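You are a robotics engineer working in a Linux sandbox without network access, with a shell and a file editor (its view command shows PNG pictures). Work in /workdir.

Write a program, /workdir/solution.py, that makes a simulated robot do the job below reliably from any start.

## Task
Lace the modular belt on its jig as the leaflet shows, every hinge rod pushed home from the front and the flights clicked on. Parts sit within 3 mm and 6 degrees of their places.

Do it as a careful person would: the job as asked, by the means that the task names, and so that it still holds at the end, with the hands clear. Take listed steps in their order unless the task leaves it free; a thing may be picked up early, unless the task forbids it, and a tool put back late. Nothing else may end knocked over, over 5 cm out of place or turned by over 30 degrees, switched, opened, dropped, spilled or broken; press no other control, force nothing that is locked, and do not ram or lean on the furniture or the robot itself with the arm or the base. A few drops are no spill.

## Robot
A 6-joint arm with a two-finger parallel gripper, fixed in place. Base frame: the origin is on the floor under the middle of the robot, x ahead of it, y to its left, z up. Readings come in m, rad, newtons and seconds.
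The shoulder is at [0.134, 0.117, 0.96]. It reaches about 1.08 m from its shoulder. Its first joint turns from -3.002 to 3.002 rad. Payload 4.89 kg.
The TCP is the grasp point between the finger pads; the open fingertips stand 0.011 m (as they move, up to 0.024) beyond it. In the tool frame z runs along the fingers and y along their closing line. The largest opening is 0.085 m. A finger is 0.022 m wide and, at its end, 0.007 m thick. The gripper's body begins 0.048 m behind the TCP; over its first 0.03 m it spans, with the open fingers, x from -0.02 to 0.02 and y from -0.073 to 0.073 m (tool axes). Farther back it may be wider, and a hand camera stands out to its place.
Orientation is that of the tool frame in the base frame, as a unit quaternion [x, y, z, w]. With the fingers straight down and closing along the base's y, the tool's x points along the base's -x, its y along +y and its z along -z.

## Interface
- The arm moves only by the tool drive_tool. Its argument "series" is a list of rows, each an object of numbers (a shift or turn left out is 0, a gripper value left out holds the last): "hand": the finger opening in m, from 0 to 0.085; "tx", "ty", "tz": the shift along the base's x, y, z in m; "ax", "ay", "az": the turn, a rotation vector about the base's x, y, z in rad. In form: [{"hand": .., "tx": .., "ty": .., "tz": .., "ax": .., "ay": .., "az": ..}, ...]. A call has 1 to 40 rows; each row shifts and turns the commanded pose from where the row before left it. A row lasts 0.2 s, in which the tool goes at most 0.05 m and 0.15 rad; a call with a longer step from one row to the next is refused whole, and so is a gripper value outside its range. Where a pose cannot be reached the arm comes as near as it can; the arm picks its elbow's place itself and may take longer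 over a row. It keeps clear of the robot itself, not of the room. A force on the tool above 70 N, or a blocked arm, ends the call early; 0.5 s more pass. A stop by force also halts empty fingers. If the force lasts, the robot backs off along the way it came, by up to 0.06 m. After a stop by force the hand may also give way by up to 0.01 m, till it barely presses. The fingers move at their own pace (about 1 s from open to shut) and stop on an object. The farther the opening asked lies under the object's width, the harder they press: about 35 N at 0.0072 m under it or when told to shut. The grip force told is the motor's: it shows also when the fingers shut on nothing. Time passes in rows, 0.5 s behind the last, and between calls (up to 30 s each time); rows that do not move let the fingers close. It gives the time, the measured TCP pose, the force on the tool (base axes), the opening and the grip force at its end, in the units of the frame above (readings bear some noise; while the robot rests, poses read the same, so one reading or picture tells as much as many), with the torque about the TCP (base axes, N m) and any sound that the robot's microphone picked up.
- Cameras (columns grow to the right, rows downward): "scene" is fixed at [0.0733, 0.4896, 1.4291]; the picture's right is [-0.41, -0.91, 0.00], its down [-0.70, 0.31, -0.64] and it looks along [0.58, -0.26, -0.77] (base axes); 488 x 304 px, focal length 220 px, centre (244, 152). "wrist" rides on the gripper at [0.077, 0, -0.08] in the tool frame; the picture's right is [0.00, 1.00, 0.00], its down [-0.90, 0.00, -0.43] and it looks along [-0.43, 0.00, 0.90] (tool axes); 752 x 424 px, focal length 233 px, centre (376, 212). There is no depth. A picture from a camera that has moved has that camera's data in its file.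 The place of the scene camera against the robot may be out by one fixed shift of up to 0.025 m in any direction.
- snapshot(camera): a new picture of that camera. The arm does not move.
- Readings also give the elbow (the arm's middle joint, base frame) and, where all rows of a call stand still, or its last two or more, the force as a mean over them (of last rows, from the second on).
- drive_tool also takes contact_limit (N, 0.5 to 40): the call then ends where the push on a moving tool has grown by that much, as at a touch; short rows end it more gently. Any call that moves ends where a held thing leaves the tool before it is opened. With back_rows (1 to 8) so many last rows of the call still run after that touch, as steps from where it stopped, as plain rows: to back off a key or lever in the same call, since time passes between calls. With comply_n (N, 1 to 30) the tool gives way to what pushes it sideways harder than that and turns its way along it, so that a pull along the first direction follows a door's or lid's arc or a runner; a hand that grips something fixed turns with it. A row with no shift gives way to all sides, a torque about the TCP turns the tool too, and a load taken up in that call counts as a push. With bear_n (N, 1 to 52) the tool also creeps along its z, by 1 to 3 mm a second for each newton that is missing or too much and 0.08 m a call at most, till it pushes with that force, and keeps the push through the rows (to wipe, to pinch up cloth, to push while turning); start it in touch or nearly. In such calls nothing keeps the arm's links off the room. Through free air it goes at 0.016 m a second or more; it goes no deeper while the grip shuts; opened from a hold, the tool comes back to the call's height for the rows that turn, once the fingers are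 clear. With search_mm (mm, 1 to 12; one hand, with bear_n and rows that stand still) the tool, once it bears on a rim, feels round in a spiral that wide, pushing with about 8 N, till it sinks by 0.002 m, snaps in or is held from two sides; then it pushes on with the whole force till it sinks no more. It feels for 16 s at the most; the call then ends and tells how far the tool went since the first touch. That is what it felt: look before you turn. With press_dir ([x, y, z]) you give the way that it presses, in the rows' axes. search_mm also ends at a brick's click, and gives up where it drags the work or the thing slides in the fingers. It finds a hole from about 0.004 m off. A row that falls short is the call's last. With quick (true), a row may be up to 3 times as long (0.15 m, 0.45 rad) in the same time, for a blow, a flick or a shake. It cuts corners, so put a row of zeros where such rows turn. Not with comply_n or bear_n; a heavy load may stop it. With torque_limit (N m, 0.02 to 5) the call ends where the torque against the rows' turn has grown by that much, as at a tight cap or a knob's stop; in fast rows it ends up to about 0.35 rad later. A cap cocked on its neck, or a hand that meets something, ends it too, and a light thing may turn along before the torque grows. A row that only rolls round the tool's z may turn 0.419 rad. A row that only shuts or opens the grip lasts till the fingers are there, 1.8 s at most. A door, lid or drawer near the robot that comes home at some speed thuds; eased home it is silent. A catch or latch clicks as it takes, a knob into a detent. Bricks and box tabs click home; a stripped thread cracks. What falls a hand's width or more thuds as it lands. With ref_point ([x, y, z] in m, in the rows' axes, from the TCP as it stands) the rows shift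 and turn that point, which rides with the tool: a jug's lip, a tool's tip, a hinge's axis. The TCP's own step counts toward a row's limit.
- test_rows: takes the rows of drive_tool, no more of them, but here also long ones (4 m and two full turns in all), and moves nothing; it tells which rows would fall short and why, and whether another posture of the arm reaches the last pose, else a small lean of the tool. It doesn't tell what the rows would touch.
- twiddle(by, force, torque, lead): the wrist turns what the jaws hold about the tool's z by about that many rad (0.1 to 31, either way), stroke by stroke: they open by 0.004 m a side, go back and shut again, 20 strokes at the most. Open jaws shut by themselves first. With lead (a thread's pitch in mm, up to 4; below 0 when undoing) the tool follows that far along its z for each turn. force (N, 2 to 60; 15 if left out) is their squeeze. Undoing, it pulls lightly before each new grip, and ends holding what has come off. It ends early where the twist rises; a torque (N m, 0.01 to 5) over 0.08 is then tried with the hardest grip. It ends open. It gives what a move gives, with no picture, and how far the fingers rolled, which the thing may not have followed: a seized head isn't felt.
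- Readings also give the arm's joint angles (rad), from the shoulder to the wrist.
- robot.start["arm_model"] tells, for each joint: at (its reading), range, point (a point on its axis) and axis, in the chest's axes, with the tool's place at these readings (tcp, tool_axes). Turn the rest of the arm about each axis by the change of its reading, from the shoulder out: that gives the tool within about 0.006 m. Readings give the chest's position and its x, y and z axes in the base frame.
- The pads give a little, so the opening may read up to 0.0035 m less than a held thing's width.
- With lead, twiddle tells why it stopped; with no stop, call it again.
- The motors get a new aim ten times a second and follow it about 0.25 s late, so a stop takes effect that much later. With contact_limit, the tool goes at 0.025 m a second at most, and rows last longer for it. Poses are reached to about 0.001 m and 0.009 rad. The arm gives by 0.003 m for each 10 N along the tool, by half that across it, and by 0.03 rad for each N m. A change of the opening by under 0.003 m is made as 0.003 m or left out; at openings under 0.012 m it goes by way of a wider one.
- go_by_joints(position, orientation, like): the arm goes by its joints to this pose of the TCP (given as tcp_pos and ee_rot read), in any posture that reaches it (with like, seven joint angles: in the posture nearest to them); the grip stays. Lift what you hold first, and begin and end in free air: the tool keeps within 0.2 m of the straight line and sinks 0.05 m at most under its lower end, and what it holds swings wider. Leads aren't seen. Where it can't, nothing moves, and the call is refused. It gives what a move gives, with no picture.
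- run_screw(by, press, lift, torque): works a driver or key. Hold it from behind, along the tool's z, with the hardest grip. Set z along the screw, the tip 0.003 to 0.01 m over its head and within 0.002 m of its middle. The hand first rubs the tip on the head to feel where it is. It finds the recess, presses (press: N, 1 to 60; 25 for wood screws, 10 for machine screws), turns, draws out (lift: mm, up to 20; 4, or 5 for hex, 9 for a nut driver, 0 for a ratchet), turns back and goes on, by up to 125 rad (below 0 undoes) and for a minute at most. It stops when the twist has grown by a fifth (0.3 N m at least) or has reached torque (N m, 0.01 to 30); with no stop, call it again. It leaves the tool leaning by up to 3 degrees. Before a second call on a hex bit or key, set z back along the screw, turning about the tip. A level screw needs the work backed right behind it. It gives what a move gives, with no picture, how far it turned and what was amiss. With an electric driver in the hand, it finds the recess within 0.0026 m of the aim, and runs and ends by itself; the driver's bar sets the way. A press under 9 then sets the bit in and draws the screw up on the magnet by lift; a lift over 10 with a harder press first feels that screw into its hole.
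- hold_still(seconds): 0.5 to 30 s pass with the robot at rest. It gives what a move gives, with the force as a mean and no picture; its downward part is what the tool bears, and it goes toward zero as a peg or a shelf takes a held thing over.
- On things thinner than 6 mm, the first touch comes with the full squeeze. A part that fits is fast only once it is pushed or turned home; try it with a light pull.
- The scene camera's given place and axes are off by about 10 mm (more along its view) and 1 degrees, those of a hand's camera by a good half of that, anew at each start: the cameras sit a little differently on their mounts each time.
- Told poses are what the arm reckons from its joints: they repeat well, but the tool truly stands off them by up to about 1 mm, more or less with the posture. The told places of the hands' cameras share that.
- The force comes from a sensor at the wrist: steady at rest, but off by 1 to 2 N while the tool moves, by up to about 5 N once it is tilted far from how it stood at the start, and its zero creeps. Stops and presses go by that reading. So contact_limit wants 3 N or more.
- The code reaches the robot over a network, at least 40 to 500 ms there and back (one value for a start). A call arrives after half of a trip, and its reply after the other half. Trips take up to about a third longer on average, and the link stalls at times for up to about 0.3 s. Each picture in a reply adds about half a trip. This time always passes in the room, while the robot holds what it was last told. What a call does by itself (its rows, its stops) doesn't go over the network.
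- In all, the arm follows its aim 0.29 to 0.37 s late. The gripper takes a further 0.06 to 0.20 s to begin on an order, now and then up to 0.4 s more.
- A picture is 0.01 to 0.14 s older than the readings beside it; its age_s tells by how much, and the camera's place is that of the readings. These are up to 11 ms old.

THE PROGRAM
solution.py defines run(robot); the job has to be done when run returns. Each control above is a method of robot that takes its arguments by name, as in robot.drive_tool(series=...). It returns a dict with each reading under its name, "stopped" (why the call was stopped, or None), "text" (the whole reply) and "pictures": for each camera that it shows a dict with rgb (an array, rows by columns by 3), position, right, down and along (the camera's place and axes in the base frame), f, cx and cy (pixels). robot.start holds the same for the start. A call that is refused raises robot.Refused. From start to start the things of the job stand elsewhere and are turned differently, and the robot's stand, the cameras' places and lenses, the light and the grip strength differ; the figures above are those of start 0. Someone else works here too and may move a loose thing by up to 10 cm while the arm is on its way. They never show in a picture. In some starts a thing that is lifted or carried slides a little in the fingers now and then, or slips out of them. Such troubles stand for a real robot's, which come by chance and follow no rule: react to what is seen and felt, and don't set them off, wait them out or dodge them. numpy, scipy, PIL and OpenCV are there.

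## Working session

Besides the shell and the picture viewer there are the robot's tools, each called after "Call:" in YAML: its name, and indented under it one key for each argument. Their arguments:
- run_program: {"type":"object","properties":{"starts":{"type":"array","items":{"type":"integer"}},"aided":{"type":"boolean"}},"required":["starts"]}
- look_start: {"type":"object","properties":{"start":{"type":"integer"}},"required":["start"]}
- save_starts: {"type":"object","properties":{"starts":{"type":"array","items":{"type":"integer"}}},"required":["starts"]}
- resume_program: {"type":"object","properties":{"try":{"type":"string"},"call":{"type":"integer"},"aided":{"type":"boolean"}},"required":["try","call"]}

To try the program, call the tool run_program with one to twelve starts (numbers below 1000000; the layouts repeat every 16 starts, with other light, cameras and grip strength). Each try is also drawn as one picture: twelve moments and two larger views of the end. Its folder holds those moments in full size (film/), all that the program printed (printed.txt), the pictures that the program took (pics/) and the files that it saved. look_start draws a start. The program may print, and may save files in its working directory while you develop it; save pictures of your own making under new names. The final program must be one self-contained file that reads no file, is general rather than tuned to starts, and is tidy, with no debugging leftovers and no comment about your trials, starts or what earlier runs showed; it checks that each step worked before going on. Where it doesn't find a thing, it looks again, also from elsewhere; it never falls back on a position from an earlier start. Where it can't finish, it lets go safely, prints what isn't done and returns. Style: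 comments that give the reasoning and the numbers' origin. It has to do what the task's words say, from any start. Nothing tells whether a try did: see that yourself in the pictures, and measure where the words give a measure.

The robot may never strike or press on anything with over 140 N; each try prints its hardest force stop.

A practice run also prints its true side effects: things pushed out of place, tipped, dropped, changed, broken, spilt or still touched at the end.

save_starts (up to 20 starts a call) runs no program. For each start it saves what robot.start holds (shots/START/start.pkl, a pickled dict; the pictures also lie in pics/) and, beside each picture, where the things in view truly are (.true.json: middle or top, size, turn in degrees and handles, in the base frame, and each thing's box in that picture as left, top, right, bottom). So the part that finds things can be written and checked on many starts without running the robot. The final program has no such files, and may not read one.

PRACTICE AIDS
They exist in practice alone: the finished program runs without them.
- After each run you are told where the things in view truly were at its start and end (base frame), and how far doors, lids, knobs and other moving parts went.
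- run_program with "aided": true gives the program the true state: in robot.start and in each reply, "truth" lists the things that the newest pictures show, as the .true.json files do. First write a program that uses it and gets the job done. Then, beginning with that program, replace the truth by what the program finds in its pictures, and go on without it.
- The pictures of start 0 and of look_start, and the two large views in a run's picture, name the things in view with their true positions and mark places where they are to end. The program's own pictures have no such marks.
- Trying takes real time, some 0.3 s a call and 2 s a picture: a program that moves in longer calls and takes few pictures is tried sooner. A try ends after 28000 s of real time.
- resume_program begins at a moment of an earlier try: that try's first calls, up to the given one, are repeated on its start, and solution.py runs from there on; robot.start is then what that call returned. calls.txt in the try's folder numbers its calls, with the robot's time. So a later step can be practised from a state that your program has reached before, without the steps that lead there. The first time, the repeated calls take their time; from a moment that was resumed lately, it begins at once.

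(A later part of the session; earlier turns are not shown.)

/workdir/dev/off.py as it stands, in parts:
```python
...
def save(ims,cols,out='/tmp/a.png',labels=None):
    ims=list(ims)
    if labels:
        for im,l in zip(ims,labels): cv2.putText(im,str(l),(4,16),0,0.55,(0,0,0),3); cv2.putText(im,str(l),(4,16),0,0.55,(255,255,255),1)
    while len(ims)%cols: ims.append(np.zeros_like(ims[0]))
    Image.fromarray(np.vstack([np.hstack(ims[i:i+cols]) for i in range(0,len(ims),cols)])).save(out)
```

Call:
run_program:
  starts: [2024,2025,2026,2027,3012,3021,3016,3017,3018,3023,3010,3013]

```text
start 2024: the program ran to its end; ended at 930 s after 418 calls; force stops 0; side effects: none; picture: runs/038_start2024/film.png
truly, at the start (base frame, m): plain belt module middle [0.523, 0.671, 0.747], turned 168.0 degrees; studded belt module middle [0.428, 0.944, 0.75], turned -23.0 degrees; plain belt module middle [0.277, 0.612, 0.747], turned 50.0 degrees; studded belt module middle [0.166, 0.748, 0.75], turned -35.0 degrees; plain belt module middle [0.406, 0.451, 0.747], turned -47.0 degrees; studded belt module middle [0.339, 0.548, 0.75], turned 37.0 degrees; plain belt module middle [0.342, 0.898, 0.747], turned -126.0 degrees; hinge rod middle [0.647, 0.251, 0.759], turned -43.0 degrees; belt flight middle [0.571, 0.435, 0.758], turned -20.0 degrees; belt flight middle [0.656, 0.392, 0.758], turned -52.0 degrees; belt flight middle [0.802, 0.466, 0.758], turned -61.0 degrees
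truly, at the end (base frame, m): plain belt module middle [0.41, 0.608, 0.771], turned -44.0 degrees; studded belt module middle [0.495, 0.523, 0.774], turned -43.0 degrees; plain belt module middle [0.354, 0.665, 0.771], turned -44.0 degrees; studded belt module middle [0.438, 0.58, 0.774], turned -45.0 degrees; plain belt module middle [0.467, 0.551, 0.771], turned -44.0 degrees; studded belt module middle [0.382, 0.636, 0.774], turned -45.0 degrees; plain belt module middle [0.523, 0.495, 0.771], turned -45.0 degrees; hinge rod middle [0.363, 0.646, 0.77], turned -44.0 degrees; hinge rod middle [0.392, 0.617, 0.77], turned -44.0 degrees; hinge rod middle [0.42, 0.589, 0.77], turned -43.0 degrees; hinge rod middle [0.448, 0.561, 0.77], turned -45.0 degrees; hinge rod middle [0.477, 0.532, 0.77], turned -44.0 degrees; hinge rod middle [0.505, 0.505, 0.77], turned -45.0 degrees; belt flight middle [0.495, 0.523, 0.797], turned 135.0 degrees; belt flight middle [0.382, 0.636, 0.797], turned 135.0 degrees; belt flight middle [0.438, 0.58, 0.797], turned 135.0 degrees
Looking again: the fingers did not close on the plain module as they should.
Looking again: a part slipped out of the fingers.
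Done: seven modules are laid, six rods are home and three flights are clicked on.

start 2025: the program ran to its end; ended at 711 s after 316 calls; force stops 0; side effects: none; picture: runs/038_start2025/film.png
truly, at the start (base frame, m): plain belt module middle [0.258, 0.726, 0.747], turned -48.0 degrees; studded belt module middle [0.135, 0.52, 0.75], turned -88.0 degrees; plain belt module middle [-0.042, 0.869, 0.747], turned 66.0 degrees; studded belt module middle [0.024, 0.714, 0.75], turned 136.0 degrees; plain belt module middle [0.447, 0.498, 0.747], turned -17.0 degrees; studded belt module middle [0.327, 0.58, 0.75], turned 136.0 degrees; plain belt module middle [-0.002, 0.601, 0.747], turned -45.0 degrees; hinge rod middle [0.461, 0.321, 0.759], turned -64.0 degrees; hinge rod middle [0.476, 0.291, 0.759], turned -64.0 degrees; hinge rod middle [0.491, 0.26, 0.759], turned -64.0 degrees; hinge rod middle [0.506, 0.23, 0.759], turned -64.0 degrees; hinge rod middle [0.521, 0.199, 0.759], turned -64.0 degrees; belt flight middle [0.484, 0.43, 0.758], turned -25.0 degrees; belt flight middle [0.604, 0.425, 0.747], turned 102.0 degrees; belt flight middle [0.593, 0.322, 0.758], turned -44.0 degrees
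truly, at the end (base frame, m): plain belt module middle [0.212, 0.594, 0.771], turned -45.0 degrees; studded belt module middle [0.297, 0.51, 0.774], turned -45.0 degrees; plain belt module middle [0.382, 0.424, 0.771], turned -45.0 degrees; studded belt module middle [0.354, 0.453, 0.774], turned -44.0 degrees; plain belt module middle [0.269, 0.538, 0.771], turned -45.0 degrees; studded belt module middle [0.24, 0.566, 0.774], turned -45.0 degrees; plain belt module middle [0.325, 0.481, 0.771], turned -45.0 degrees; hinge rod middle [0.221, 0.576, 0.77], turned -45.0 degrees; hinge rod middle [0.25, 0.547, 0.77], turned -45.0 degrees; hinge rod middle [0.278, 0.519, 0.77], turned -45.0 degrees; hinge rod middle [0.306, 0.491, 0.77], turned -44.0 degrees; hinge rod middle [0.335, 0.462, 0.77], turned -44.0 degrees; hinge rod middle [0.362, 0.433, 0.77], turned -45.0 degrees; belt flight middle [0.24, 0.566, 0.797], turned 134.0 degrees; belt flight middle [0.354, 0.453, 0.797], turned 135.0 degrees; belt flight middle [0.297, 0.51, 0.797], turned 135.0 degrees
Done: seven modules are laid, six rods are home and three flights are clicked on.

start 2026: the program ran to its end; ended at 751 s after 329 calls; force stops 0; side effects: none; picture: runs/038_start2026/film.png
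truly, at the start (base frame, m): plain belt module middle [0.208, 0.604, 0.747], turned -161.0 degrees; studded belt module middle [0.339, 0.907, 0.75], turned 100.0 degrees; plain belt module middle [0.473, 0.442, 0.747], turned -110.0 degrees; studded belt module middle [0.135, 0.709, 0.75], turned 160.0 degrees; plain belt module middle [0.535, 0.656, 0.747], turned -23.0 degrees; studded belt module middle [0.383, 0.763, 0.75], turned -131.0 degrees; plain belt module middle [0.101, 0.919, 0.747], turned -34.0 degrees; hinge rod middle [0.597, 0.366, 0.759], turned -25.0 degrees; hinge rod middle [0.628, 0.352, 0.759], turned -25.0 degrees; hinge rod middle [0.658, 0.337, 0.759], turned -25.0 degrees; hinge rod middle [0.689, 0.323, 0.759], turned -25.0 degrees; hinge rod middle [0.72, 0.308, 0.759], turned -25.0 degrees; hinge rod middle [0.751, 0.294, 0.759], turned -25.0 degrees; belt flight middle [0.663, 0.527, 0.758], turned -65.0 degrees; belt flight middle [0.591, 0.537, 0.758], turned -54.0 degrees; belt flight middle [0.82, 0.483, 0.758], turned -69.0 degrees
truly, at the end (base frame, m): plain belt module middle [0.354, 0.665, 0.771], turned -44.0 degrees; studded belt module middle [0.495, 0.524, 0.774], turned -44.0 degrees; plain belt module middle [0.467, 0.552, 0.771], turned -45.0 degrees; studded belt module middle [0.438, 0.58, 0.774], turned -45.0 degrees; plain belt module middle [0.41, 0.608, 0.771], turned -45.0 degrees; studded belt module middle [0.382, 0.636, 0.774], turned -45.0 degrees; plain belt module middle [0.524, 0.495, 0.771], turned -45.0 degrees; hinge rod middle [0.363, 0.646, 0.77], turned -45.0 degrees; hinge rod middle [0.392, 0.618, 0.77], turned -45.0 degrees; hinge rod middle [0.419, 0.59, 0.77], turned -47.0 degrees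; hinge rod middle [0.448, 0.561, 0.77], turned -44.0 degrees; hinge rod middle [0.476, 0.533, 0.77], turned -44.0 degrees; hinge rod middle [0.505, 0.505, 0.77], turned -44.0 degrees; belt flight middle [0.382, 0.636, 0.797], turned -45.0 degrees; belt flight middle [0.438, 0.58, 0.797], turned -45.0 degrees; belt flight middle [0.495, 0.524, 0.797], turned 135.0 degrees
Done: seven modules are laid, six rods are home and three flights are clicked on.

start 2027: the program ran to its end; ended at 730 s after 301 calls; force stops 0; side effects: none; picture: runs/038_start2027/film.png
truly, at the start (base frame, m): plain belt module middle [0.46, 0.61, 0.747], turned -83.0 degrees; studded belt module middle [0.279, 0.574, 0.75], turned -167.0 degrees; plain belt module middle [0.34, 0.473, 0.747], turned 137.0 degrees; studded belt module middle [0.442, 0.76, 0.75], turned -11.0 degrees; plain belt module middle [0.563, 0.558, 0.747], turned -108.0 degrees; studded belt module middle [0.308, 0.692, 0.75], turned -39.0 degrees; plain belt module middle [0.156, 0.649, 0.747], turned -148.0 degrees; hinge rod middle [0.621, 0.339, 0.759], turned -55.0 degrees; hinge rod middle [0.641, 0.311, 0.759], turned -55.0 degrees; hinge rod middle [0.661, 0.283, 0.759], turned -55.0 degrees; hinge rod middle [0.68, 0.255, 0.759], turned -55.0 degrees; hinge rod middle [0.7, 0.228, 0.759], turned -55.0 degrees; hinge rod middle [0.72, 0.2, 0.759], turned -55.0 degrees; belt flight middle [0.645, 0.502, 0.758], turned -22.0 degrees; belt flight middle [0.779, 0.382, 0.758], turned -81.0 degrees; belt flight middle [0.804, 0.31, 0.758], turned -74.0 degrees
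truly, at the end (base frame, m): plain belt module middle [0.389, 0.559, 0.771], turned -45.0 degrees; studded belt module middle [0.417, 0.53, 0.774], turned -44.0 degrees; plain belt module middle [0.445, 0.502, 0.771], turned -45.0 degrees; studded belt module middle [0.531, 0.417, 0.774], turned -44.0 degrees; plain belt module middle [0.502, 0.446, 0.771], turned -45.0 degrees; studded belt module middle [0.474, 0.473, 0.774], turned -45.0 degrees; plain belt module middle [0.559, 0.389, 0.771], turned -45.0 degrees; hinge rod middle [0.399, 0.54, 0.77], turned -45.0 degrees; hinge rod middle [0.426, 0.512, 0.77], turned -44.0 degrees; hinge rod middle [0.455, 0.483, 0.77], turned -45.0 degrees; hinge rod middle [0.483, 0.455, 0.77], turned -44.0 degrees; hinge rod middle [0.511, 0.427, 0.77], turned -44.0 degrees; hinge rod middle [0.541, 0.398, 0.77], turned -44.0 degrees; belt flight middle [0.417, 0.53, 0.797], turned -45.0 degrees; belt flight middle [0.474, 0.473, 0.797], turned 134.0 degrees; belt flight middle [0.531, 0.417, 0.797], turned -45.0 degrees
Done: seven modules are laid, six rods are home and three flights are clicked on.

start 3012: the program ran to its end; ended at 829 s after 394 calls; force stops 0; side effects: none; picture: runs/038_start3012/film.png
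truly, at the start (base frame, m): plain belt module middle [0.425, 0.628, 0.747], turned 70.0 degrees; studded belt module middle [0.237, 0.526, 0.75], turned 165.0 degrees; plain belt module middle [0.309, 0.649, 0.747], turned -76.0 degrees; studded belt module middle [0.297, 0.459, 0.75], turned -35.0 degrees; plain belt module middle [0.63, 0.512, 0.747], turned 145.0 degrees; studded belt module middle [0.134, 0.759, 0.75], turned 25.0 degrees; plain belt module middle [0.517, 0.82, 0.747], turned -42.0 degrees; hinge rod middle [0.558, 0.222, 0.759], turned -56.0 degrees; hinge rod middle [0.577, 0.194, 0.759], turned -56.0 degrees; hinge rod middle [0.596, 0.166, 0.759], turned -56.0 degrees; hinge rod middle [0.615, 0.138, 0.759], turned -56.0 degrees; hinge rod middle [0.634, 0.11, 0.759], turned -56.0 degrees; hinge rod middle [0.653, 0.081, 0.759], turned -56.0 degrees; belt flight middle [0.682, 0.332, 0.758], turned -81.0 degrees; belt flight middle [0.752, 0.396, 0.758], turned -43.0 degrees; belt flight middle [0.864, 0.267, 0.758], turned -17.0 degrees
truly, at the end (base frame, m): plain belt module middle [0.389, 0.488, 0.771], turned -45.0 degrees; studded belt module middle [0.474, 0.403, 0.774], turned -45.0 degrees; plain belt module middle [0.502, 0.375, 0.771], turned -45.0 degrees; studded belt module middle [0.418, 0.46, 0.774], turned -45.0 degrees; plain belt module middle [0.445, 0.432, 0.771], turned -45.0 degrees; studded belt module middle [0.53, 0.346, 0.774], turned -45.0 degrees; plain belt module middle [0.559, 0.318, 0.771], turned -45.0 degrees; hinge rod middle [0.398, 0.469, 0.77], turned -45.0 degrees; hinge rod middle [0.427, 0.441, 0.77], turned -44.0 degrees; hinge rod middle [0.455, 0.412, 0.77], turned -44.0 degrees; hinge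 rod middle [0.484, 0.384, 0.77], turned -44.0 degrees; hinge rod middle [0.511, 0.356, 0.77], turned -43.0 degrees; hinge rod middle [0.54, 0.327, 0.77], turned -45.0 degrees; belt flight middle [0.418, 0.46, 0.797], turned 135.0 degrees; belt flight middle [0.474, 0.403, 0.797], turned -45.0 degrees; belt flight middle [0.53, 0.346, 0.797], turned -45.0 degrees
Looking again: a part slipped out of the fingers.
Looking again: a part slipped out of the fingers.
Looking again: a part slipped out of the fingers.
Done: seven modules are laid, six rods are home and three flights are clicked on.

start 3021: the program ran to its end; ended at 736 s after 309 calls; force stops 0; side effects: none; picture: runs/038_start3021/film.png
truly, at the start (base frame, m): plain belt module middle [0.322, 0.632, 0.747], turned 143.0 degrees; studded belt module middle [0.506, 0.644, 0.75], turned 36.0 degrees; plain belt module middle [0.375, 0.892, 0.747], turned -33.0 degrees; studded belt module middle [0.427, 0.826, 0.75], turned 35.0 degrees; plain belt module middle [0.369, 0.465, 0.747], turned -34.0 degrees; studded belt module middle [0.309, 0.794, 0.75], turned -117.0 degrees; plain belt module middle [0.118, 0.693, 0.747], turned -33.0 degrees; hinge rod middle [0.5, 0.298, 0.759], turned -14.0 degrees; hinge rod middle [0.532, 0.29, 0.759], turned -14.0 degrees; hinge rod middle [0.565, 0.281, 0.759], turned -14.0 degrees; hinge rod middle [0.598, 0.273, 0.759], turned -14.0 degrees; hinge rod middle [0.631, 0.265, 0.759], turned -14.0 degrees; hinge rod middle [0.664, 0.256, 0.759], turned -14.0 degrees; belt flight middle [0.657, 0.523, 0.758], turned -52.0 degrees; belt flight middle [0.755, 0.434, 0.758], turned -15.0 degrees; belt flight middle [0.742, 0.218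, 0.758], turned -22.0 degrees
truly, at the end (base frame, m): plain belt module middle [0.446, 0.502, 0.771], turned -44.0 degrees; studded belt module middle [0.417, 0.53, 0.774], turned -45.0 degrees; plain belt module middle [0.559, 0.389, 0.771], turned -45.0 degrees; studded belt module middle [0.474, 0.473, 0.774], turned -45.0 degrees; plain belt module middle [0.389, 0.559, 0.771], turned -45.0 degrees; studded belt module middle [0.53, 0.417, 0.774], turned -43.0 degrees; plain belt module middle [0.502, 0.446, 0.771], turned -45.0 degrees; hinge rod middle [0.398, 0.54, 0.77], turned -44.0 degrees; hinge rod middle [0.426, 0.511, 0.77], turned -44.0 degrees; hinge rod middle [0.455, 0.483, 0.77], turned -44.0 degrees; hinge rod middle [0.483, 0.454, 0.77], turned -45.0 degrees; hinge rod middle [0.512, 0.426, 0.77], turned -44.0 degrees; hinge rod middle [0.54, 0.399, 0.77], turned -45.0 degrees; belt flight middle [0.417, 0.53, 0.797], turned -45.0 degrees; belt flight middle [0.474, 0.473, 0.797], turned -45.0 degrees; belt flight middle [0.53, 0.417, 0.797], turned -44.0 degrees
Done: seven modules are laid, six rods are home and three flights are clicked on.

start 3016: the program ran to its end; ended at 851 s after 385 calls; force stops 0; side effects: none; picture: runs/038_start3016/film.png
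truly, at the start (base frame, m): plain belt module middle [0.523, 0.671, 0.747], turned 168.0 degrees; studded belt module middle [0.428, 0.944, 0.75], turned -23.0 degrees; plain belt module middle [0.277, 0.612, 0.747], turned 50.0 degrees; studded belt module middle [0.166, 0.748, 0.75], turned -35.0 degrees; plain belt module middle [0.406, 0.451, 0.747], turned -47.0 degrees; studded belt module middle [0.339, 0.548, 0.75], turned 37.0 degrees; plain belt module middle [0.342, 0.898, 0.747], turned -126.0 degrees; hinge rod middle [0.524, 0.368, 0.759], turned -43.0 degrees; hinge rod middle [0.548, 0.345, 0.759], turned -43.0 degrees; hinge rod middle [0.573, 0.322, 0.759], turned -43.0 degrees; hinge rod middle [0.598, 0.298, 0.759], turned -43.0 degrees; hinge rod middle [0.622, 0.275, 0.759], turned -43.0 degrees; hinge rod middle [0.647, 0.251, 0.759], turned -43.0 degrees; belt flight middle [0.571, 0.435, 0.758], turned -20.0 degrees; belt flight middle [0.656, 0.392, 0.758], turned -52.0 degrees; belt flight middle [0.802, 0.466, 0.758], turned -61.0 degrees
truly, at the end (base frame, m): plain belt module middle [0.41, 0.609, 0.771], turned -45.0 degrees; studded belt module middle [0.495, 0.523, 0.774], turned -45.0 degrees; plain belt module middle [0.354, 0.665, 0.771], turned -44.0 degrees; studded belt module middle [0.438, 0.58, 0.774], turned -44.0 degrees; plain belt module middle [0.467, 0.552, 0.771], turned -45.0 degrees; studded belt module middle [0.382, 0.636, 0.774], turned -45.0 degrees; plain belt module middle [0.524, 0.495, 0.771], turned -45.0 degrees; hinge rod middle [0.363, 0.646, 0.77], turned -43.0 degrees; hinge rod middle [0.391, 0.618, 0.77], turned -45.0 degrees; hinge rod middle [0.419, 0.59, 0.77], turned -44.0 degrees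; hinge rod middle [0.448, 0.561, 0.77], turned -44.0 degrees; hinge rod middle [0.476, 0.533, 0.77], turned -45.0 degrees; hinge rod middle [0.505, 0.504, 0.77], turned -45.0 degrees; belt flight middle [0.495, 0.523, 0.797], turned 135.0 degrees; belt flight middle [0.382, 0.636, 0.797], turned 135.0 degrees; belt flight middle [0.438, 0.58, 0.797], turned 135.0 degrees
Looking again: a plain module is no longer where it was.
Done: seven modules are laid, six rods are home and three flights are clicked on.

start 3017: the program ran to its end; ended at 666 s after 301 calls; force stops 0; side effects: none; picture: runs/038_start3017/film.png
truly, at the start (base frame, m): plain belt module middle [0.258, 0.726, 0.747], turned -48.0 degrees; studded belt module middle [0.135, 0.52, 0.75], turned -88.0 degrees; plain belt module middle [-0.042, 0.869, 0.747], turned 66.0 degrees; studded belt module middle [0.024, 0.714, 0.75], turned 136.0 degrees; plain belt module middle [0.447, 0.498, 0.747], turned -17.0 degrees; studded belt module middle [0.327, 0.58, 0.75], turned 136.0 degrees; plain belt module middle [-0.002, 0.601, 0.747], turned -45.0 degrees; hinge rod middle [0.447, 0.352, 0.759], turned -64.0 degrees; hinge rod middle [0.461, 0.321, 0.759], turned -64.0 degrees; hinge rod middle [0.476, 0.291, 0.759], turned -64.0 degrees; hinge rod middle [0.491, 0.26, 0.759], turned -64.0 degrees; hinge rod middle [0.506, 0.23, 0.759], turned -64.0 degrees; hinge rod middle [0.521, 0.199, 0.759], turned -64.0 degrees; belt flight middle [0.484, 0.43, 0.758], turned -25.0 degrees; belt flight middle [0.604, 0.425, 0.747], turned 102.0 degrees; belt flight middle [0.593, 0.322, 0.758], turned -44.0 degrees
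truly, at the end (base frame, m): plain belt module middle [0.212, 0.594, 0.771], turned -45.0 degrees; studded belt module middle [0.297, 0.509, 0.774], turned -44.0 degrees; plain belt module middle [0.382, 0.424, 0.771], turned -45.0 degrees; studded belt module middle [0.354, 0.453, 0.774], turned -44.0 degrees; plain belt module middle [0.269, 0.537, 0.771], turned -44.0 degrees; studded belt module middle [0.24, 0.566, 0.774], turned -45.0 degrees; plain belt module middle [0.325, 0.481, 0.771], turned -44.0 degrees; hinge rod middle [0.221, 0.576, 0.77], turned -44.0 degrees; hinge rod middle [0.25, 0.547, 0.77], turned -44.0 degrees; hinge rod middle [0.278, 0.519, 0.77], turned -45.0 degrees; hinge rod middle [0.306, 0.49, 0.77], turned -43.0 degrees; hinge rod middle [0.335, 0.463, 0.77], turned -44.0 degrees; hinge rod middle [0.364, 0.434, 0.77], turned -45.0 degrees; belt flight middle [0.24, 0.566, 0.797], turned 135.0 degrees; belt flight middle [0.354, 0.453, 0.797], turned 135.0 degrees; belt flight middle [0.297, 0.509, 0.797], turned 135.0 degrees
Done: seven modules are laid, six rods are home and three flights are clicked on.

start 3018: the program ran to its end; ended at 811 s after 334 calls; force stops 0; side effects: none; picture: runs/038_start3018/film.png
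truly, at the start (base frame, m): plain belt module middle [0.208, 0.604, 0.747], turned -161.0 degrees; studded belt module middle [0.339, 0.907, 0.75], turned 100.0 degrees; plain belt module middle [0.473, 0.442, 0.747], turned -110.0 degrees; studded belt module middle [0.135, 0.709, 0.75], turned 160.0 degrees; plain belt module middle [0.535, 0.656, 0.747], turned -23.0 degrees; studded belt module middle [0.383, 0.763, 0.75], turned -131.0 degrees; plain belt module middle [0.101, 0.919, 0.747], turned -34.0 degrees; hinge rod middle [0.597, 0.366, 0.759], turned -25.0 degrees; hinge rod middle [0.628, 0.352, 0.759], turned -25.0 degrees; hinge rod middle [0.658, 0.337, 0.759], turned -25.0 degrees; hinge rod middle [0.689, 0.323, 0.759], turned -25.0 degrees; hinge rod middle [0.72, 0.308, 0.759], turned -25.0 degrees; hinge rod middle [0.751, 0.294, 0.759], turned -25.0 degrees; belt flight middle [0.663, 0.527, 0.758], turned -65.0 degrees; belt flight middle [0.591, 0.537, 0.758], turned -54.0 degrees; belt flight middle [0.82, 0.483, 0.758], turned -69.0 degrees
truly, at the end (base frame, m): plain belt module middle [0.353, 0.665, 0.771], turned -45.0 degrees; studded belt module middle [0.495, 0.523, 0.774], turned -44.0 degrees; plain belt module middle [0.467, 0.552, 0.771], turned -44.0 degrees; studded belt module middle [0.439, 0.58, 0.774], turned -44.0 degrees; plain belt module middle [0.41, 0.609, 0.771], turned -45.0 degrees; studded belt module middle [0.382, 0.636, 0.774], turned -45.0 degrees; plain belt module middle [0.524, 0.495, 0.771], turned -45.0 degrees; hinge rod middle [0.363, 0.646, 0.77], turned -44.0 degrees; hinge rod middle [0.391, 0.618, 0.77], turned -45.0 degrees; hinge rod middle [0.419, 0.59, 0.77], turned -45.0 degrees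; hinge rod middle [0.448, 0.561, 0.77], turned -43.0 degrees; hinge rod middle [0.476, 0.533, 0.77], turned -44.0 degrees; hinge rod middle [0.506, 0.504, 0.77], turned -44.0 degrees; belt flight middle [0.439, 0.58, 0.797], turned -45.0 degrees; belt flight middle [0.382, 0.636, 0.797], turned -46.0 degrees; belt flight middle [0.495, 0.523, 0.797], turned 135.0 degrees
Done: seven modules are laid, six rods are home and three flights are clicked on.

start 3023: the program ran to its end; ended at 772 s after 352 calls; force stops 0; side effects: none; picture: runs/038_start3023/film.png
truly, at the start (base frame, m): plain belt module middle [0.324, 0.823, 0.747], turned -147.0 degrees; studded belt module middle [0.225, 0.68, 0.75], turned -68.0 degrees; plain belt module middle [0.308, 0.446, 0.747], turned -19.0 degrees; studded belt module middle [0.151, 0.792, 0.75], turned 162.0 degrees; plain belt module middle [0.497, 0.646, 0.747], turned -135.0 degrees; studded belt module middle [0.133, 0.642, 0.75], turned -116.0 degrees; plain belt module middle [0.249, 0.554, 0.747], turned 137.0 degrees; hinge rod middle [0.505, 0.274, 0.759], turned -48.0 degrees; hinge rod middle [0.527, 0.248, 0.759], turned -48.0 degrees; hinge rod middle [0.55, 0.223, 0.759], turned -48.0 degrees; hinge rod middle [0.573, 0.198, 0.759], turned -48.0 degrees; hinge rod middle [0.595, 0.172, 0.759], turned -48.0 degrees; hinge rod middle [0.618, 0.147, 0.759], turned -48.0 degrees; belt flight middle [0.595, 0.465, 0.747], turned -93.0 degrees; belt flight middle [0.751, 0.44, 0.758], turned -46.0 degrees; belt flight middle [0.849, 0.341, 0.758], turned -20.0 degrees
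truly, at the end (base frame, m): plain belt module middle [0.559, 0.389, 0.771], turned -45.0 degrees; studded belt module middle [0.417, 0.53, 0.774], turned -44.0 degrees; plain belt module middle [0.389, 0.559, 0.771], turned -45.0 degrees; studded belt module middle [0.53, 0.417, 0.774], turned -45.0 degrees; plain belt module middle [0.446, 0.502, 0.771], turned -44.0 degrees; studded belt module middle [0.474, 0.474, 0.774], turned -45.0 degrees; plain belt module middle [0.502, 0.446, 0.771], turned -45.0 degrees; hinge rod middle [0.399, 0.54, 0.77], turned -45.0 degrees; hinge rod middle [0.426, 0.512, 0.77], turned -44.0 degrees; hinge rod middle [0.455, 0.484, 0.77], turned -44.0 degrees; hinge rod middle [0.483, 0.456, 0.77], turned -45.0 degrees; hinge rod middle [0.511, 0.426, 0.77], turned -44.0 degrees; hinge rod middle [0.54, 0.398, 0.77], turned -45.0 degrees; belt flight middle [0.53, 0.417, 0.797], turned 135.0 degrees; belt flight middle [0.417, 0.53, 0.797], turned -44.0 degrees; belt flight middle [0.474, 0.474, 0.797], turned -45.0 degrees
Looking again: a flight is no longer where it was.
Done: seven modules are laid, six rods are home and three flights are clicked on.

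start 3010: the program ran to its end; ended at 1010 s after 415 calls; force stops 0; side effects: none; picture: runs/038_start3010/film.png
truly, at the start (base frame, m): plain belt module middle [0.29, 0.85, 0.747], turned 114.0 degrees; studded belt module middle [0.395, 0.532, 0.75], turned -151.0 degrees; plain belt module middle [0.311, 0.596, 0.747], turned -86.0 degrees; studded belt module middle [0.513, 0.697, 0.75], turned 179.0 degrees; plain belt module middle [0.527, 0.912, 0.747], turned -4.0 degrees; studded belt module middle [0.628, 0.617, 0.75], turned 114.0 degrees; plain belt module middle [0.344, 0.97, 0.747], turned -87.0 degrees; hinge rod middle [0.63, 0.406, 0.759], turned -71.0 degrees; hinge rod middle [0.641, 0.374, 0.759], turned -71.0 degrees; hinge rod middle [0.652, 0.342, 0.759], turned -71.0 degrees; hinge rod middle [0.663, 0.31, 0.759], turned -71.0 degrees; hinge rod middle [0.674, 0.278, 0.759], turned -71.0 degrees; hinge rod middle [0.685, 0.246, 0.759], turned -71.0 degrees; belt flight middle [0.781, 0.549, 0.758], turned -15.0 degrees; belt flight middle [0.698, 0.516, 0.758], turned -57.0 degrees; belt flight middle [0.815, 0.47, 0.758], turned -67.0 degrees
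truly, at the end (base frame, m): plain belt module middle [0.481, 0.608, 0.771], turned -44.0 degrees; studded belt module middle [0.509, 0.58, 0.774], turned -44.0 degrees; plain belt module middle [0.424, 0.665, 0.771], turned -44.0 degrees; studded belt module middle [0.453, 0.637, 0.774], turned -45.0 degrees; plain belt module middle [0.594, 0.495, 0.771], turned -46.0 degrees; studded belt module middle [0.566, 0.524, 0.774], turned -45.0 degrees; plain belt module middle [0.537, 0.552, 0.771], turned -44.0 degrees; hinge rod middle [0.433, 0.647, 0.77], turned -45.0 degrees; hinge rod middle [0.462, 0.618, 0.77], turned -45.0 degrees; hinge rod middle [0.49, 0.589, 0.77], turned -43.0 degrees; hinge rod middle [0.518, 0.561, 0.77], turned -43.0 degrees; hinge rod middle [0.547, 0.533, 0.77], turned -44.0 degrees; hinge rod middle [0.575, 0.505, 0.77], turned -46.0 degrees; belt flight middle [0.509, 0.58, 0.797], turned -45.0 degrees; belt flight middle [0.453, 0.637, 0.797], turned 135.0 degrees; belt flight middle [0.566, 0.524, 0.797], turned -45.0 degrees
Looking again: a plain module is no longer where it was.
Looking again: there is no room to take a plain module.
Done: seven modules are laid, six rods are home and three flights are clicked on.

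start 3013: the program ran to its end; ended at 840 s after 346 calls; force stops 0; side effects: none; picture: runs/038_start3013/film.png
truly, at the start (base frame, m): plain belt module middle [0.432, 0.711, 0.747], turned 44.0 degrees; studded belt module middle [0.264, 0.701, 0.75], turned -4.0 degrees; plain belt module middle [0.56, 0.658, 0.747], turned -19.0 degrees; studded belt module middle [0.449, 0.423, 0.75], turned 162.0 degrees; plain belt module middle [0.367, 0.486, 0.747], turned 42.0 degrees; studded belt module middle [0.193, 0.821, 0.75], turned 85.0 degrees; plain belt module middle [0.389, 0.84, 0.747], turned -80.0 degrees; hinge rod middle [0.705, 0.308, 0.759], turned -80.0 degrees; hinge rod middle [0.711, 0.274, 0.759], turned -80.0 degrees; hinge rod middle [0.717, 0.241, 0.759], turned -80.0 degrees; hinge rod middle [0.723, 0.207, 0.759], turned -80.0 degrees; hinge rod middle [0.729, 0.174, 0.759], turned -80.0 degrees; hinge rod middle [0.735, 0.141, 0.759], turned -80.0 degrees; belt flight middle [0.706, 0.51, 0.758], turned -20.0 degrees; belt flight middle [0.78, 0.454, 0.758], turned -23.0 degrees; belt flight middle [0.88, 0.41, 0.758], turned -13.0 degrees
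truly, at the end (base frame, m): plain belt module middle [0.424, 0.594, 0.771], turned -44.0 degrees; studded belt module middle [0.509, 0.509, 0.774], turned -45.0 degrees; plain belt module middle [0.537, 0.481, 0.771], turned -44.0 degrees; studded belt module middle [0.453, 0.566, 0.774], turned -45.0 degrees; plain belt module middle [0.481, 0.537, 0.771], turned -44.0 degrees; studded belt module middle [0.566, 0.453, 0.774], turned -45.0 degrees; plain belt module middle [0.594, 0.425, 0.771], turned -45.0 degrees; hinge rod middle [0.434, 0.575, 0.77], turned -43.0 degrees; hinge rod middle [0.462, 0.547, 0.77], turned -44.0 degrees; hinge rod middle [0.491, 0.519, 0.77], turned -44.0 degrees; hinge rod middle [0.519, 0.49, 0.77], turned -44.0 degrees; hinge rod middle [0.547, 0.462, 0.77], turned -43.0 degrees; hinge rod middle [0.575, 0.435, 0.77], turned -45.0 degrees; belt flight middle [0.453, 0.566, 0.797], turned -45.0 degrees; belt flight middle [0.509, 0.509, 0.797], turned -44.0 degrees; belt flight middle [0.566, 0.453, 0.797], turned -45.0 degrees
Looking again: a flight is no longer where it was.
Done: seven modules are laid, six rods are home and three flights are clicked on.
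```

```bash
cd /workdir; md5sum solution.py runs/038_start3013/solution.py runs/037_start2012/solution.py; cat runs/03[78]_*/printed.txt | sort | uniq -c; echo tries with slips: $(grep -l slipped runs/03[78]_*/printed.txt | wc -l); echo tries with any: $(grep -l "Looking" runs/03[78]_*/printed.txt | wc -l); python3 - <<'E'
from PIL import Image, ImageDraw
import glob
ds=sorted(glob.glob('runs/03[78]_*'))
W=Image.new('RGB',(3*520,8*170))
for i,d in enumerate(ds):
    f=sorted(glob.glob(d+'/pics/*_wrist.png'),key=lambda f:int(f.split('/')[-1].split('_')[0]))[-2]
    im=Image.open(f).convert('RGB').rotate(180).crop((205,150,725,320))
    ImageDraw.Draw(im).text((3,3),d[-4:],fill=(0,0,0))
    W.paste(im,(520*(i%3),170*(i//3)))
W.save('/tmp/a.png')
E
```

```text
48550f109f09f6477a4da5c0727596fa  solution.py
48550f109f09f6477a4da5c0727596fa  runs/038_start3013/solution.py
48550f109f09f6477a4da5c0727596fa  runs/037_start2012/solution.py
     24 Done: seven modules are laid, six rods are home and three flights are clicked on.
      3 Looking again: a flight is no longer where it was.
      9 Looking again: a part slipped out of the fingers.
      5 Looking again: a plain module is no longer where it was.
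      1 Looking again: a studded module is not seen in its place.
      1 Looking again: the fingers did not close on the plain module as they should.
      3 Looking again: there is no room to take a plain module.
tries with slips: 5
tries with any: 14
```

View /tmp/a.png

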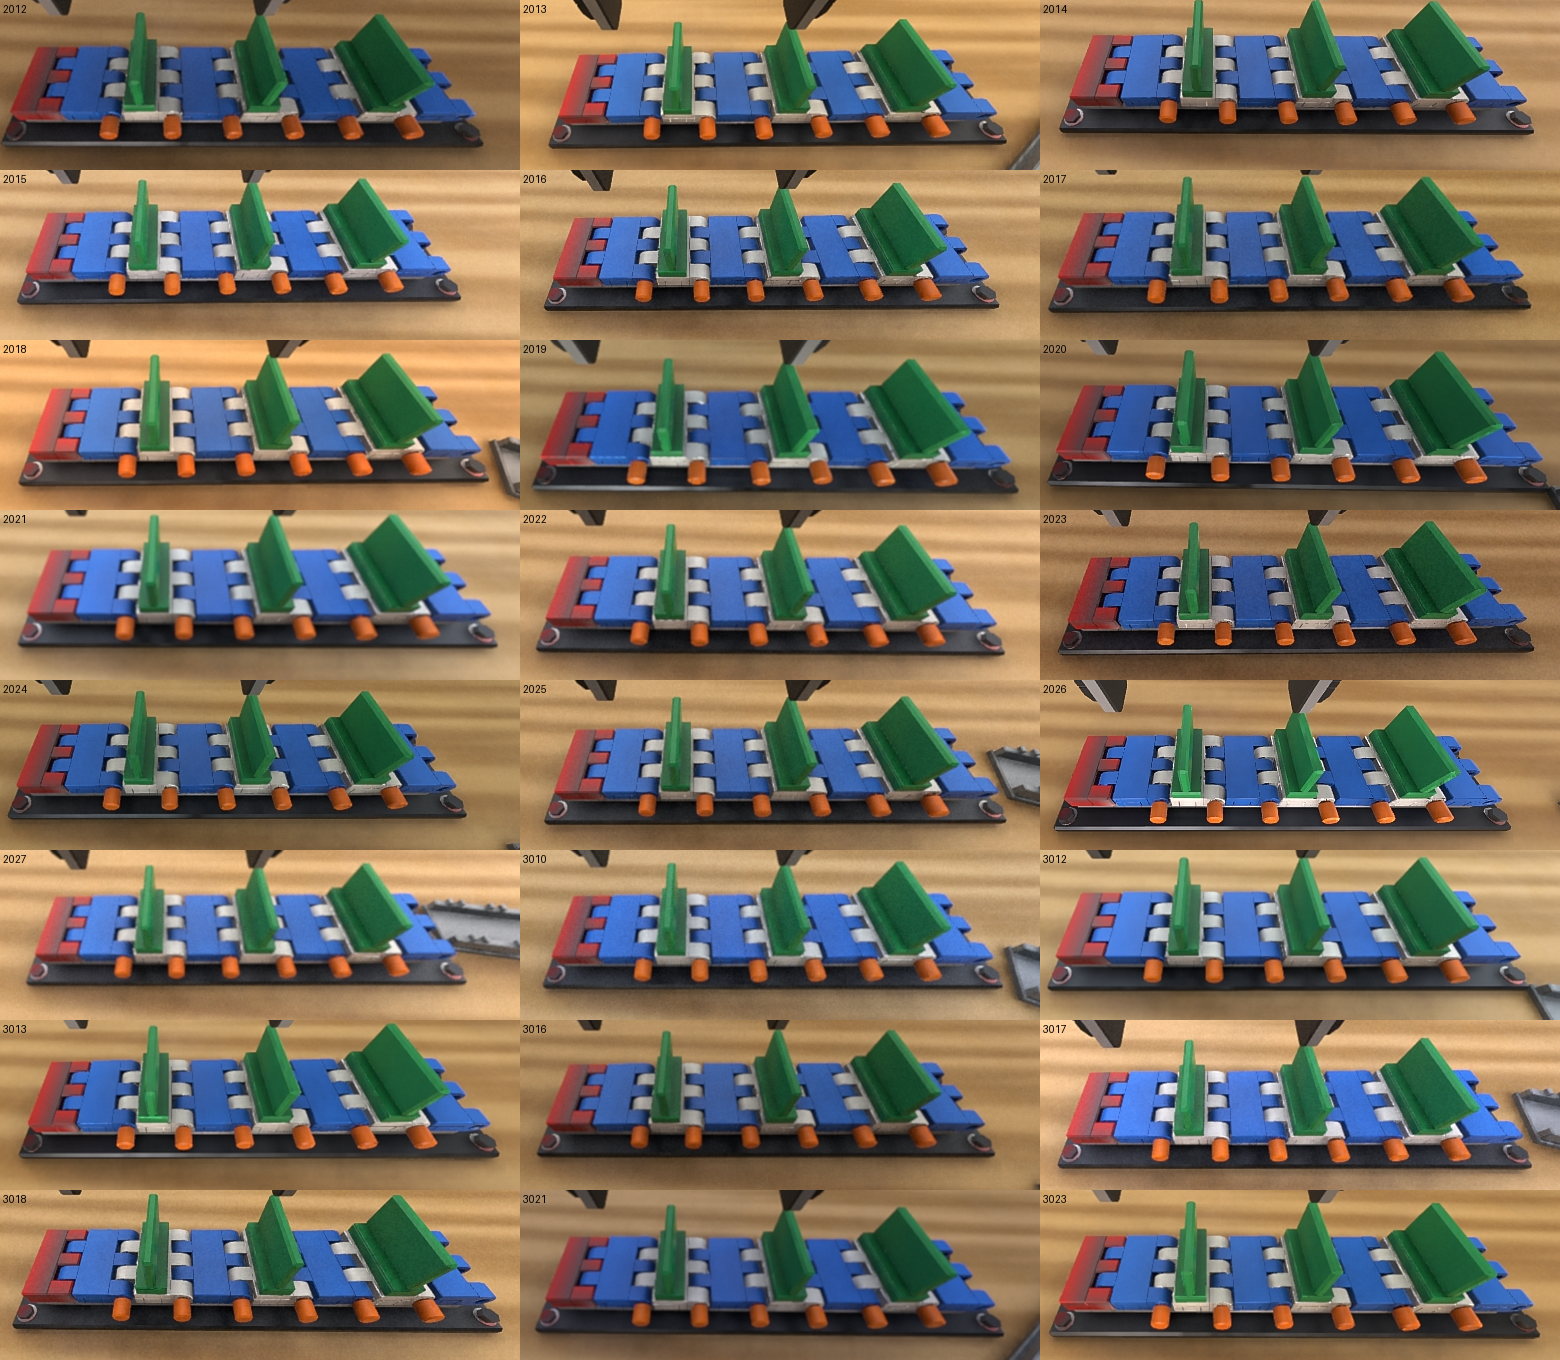

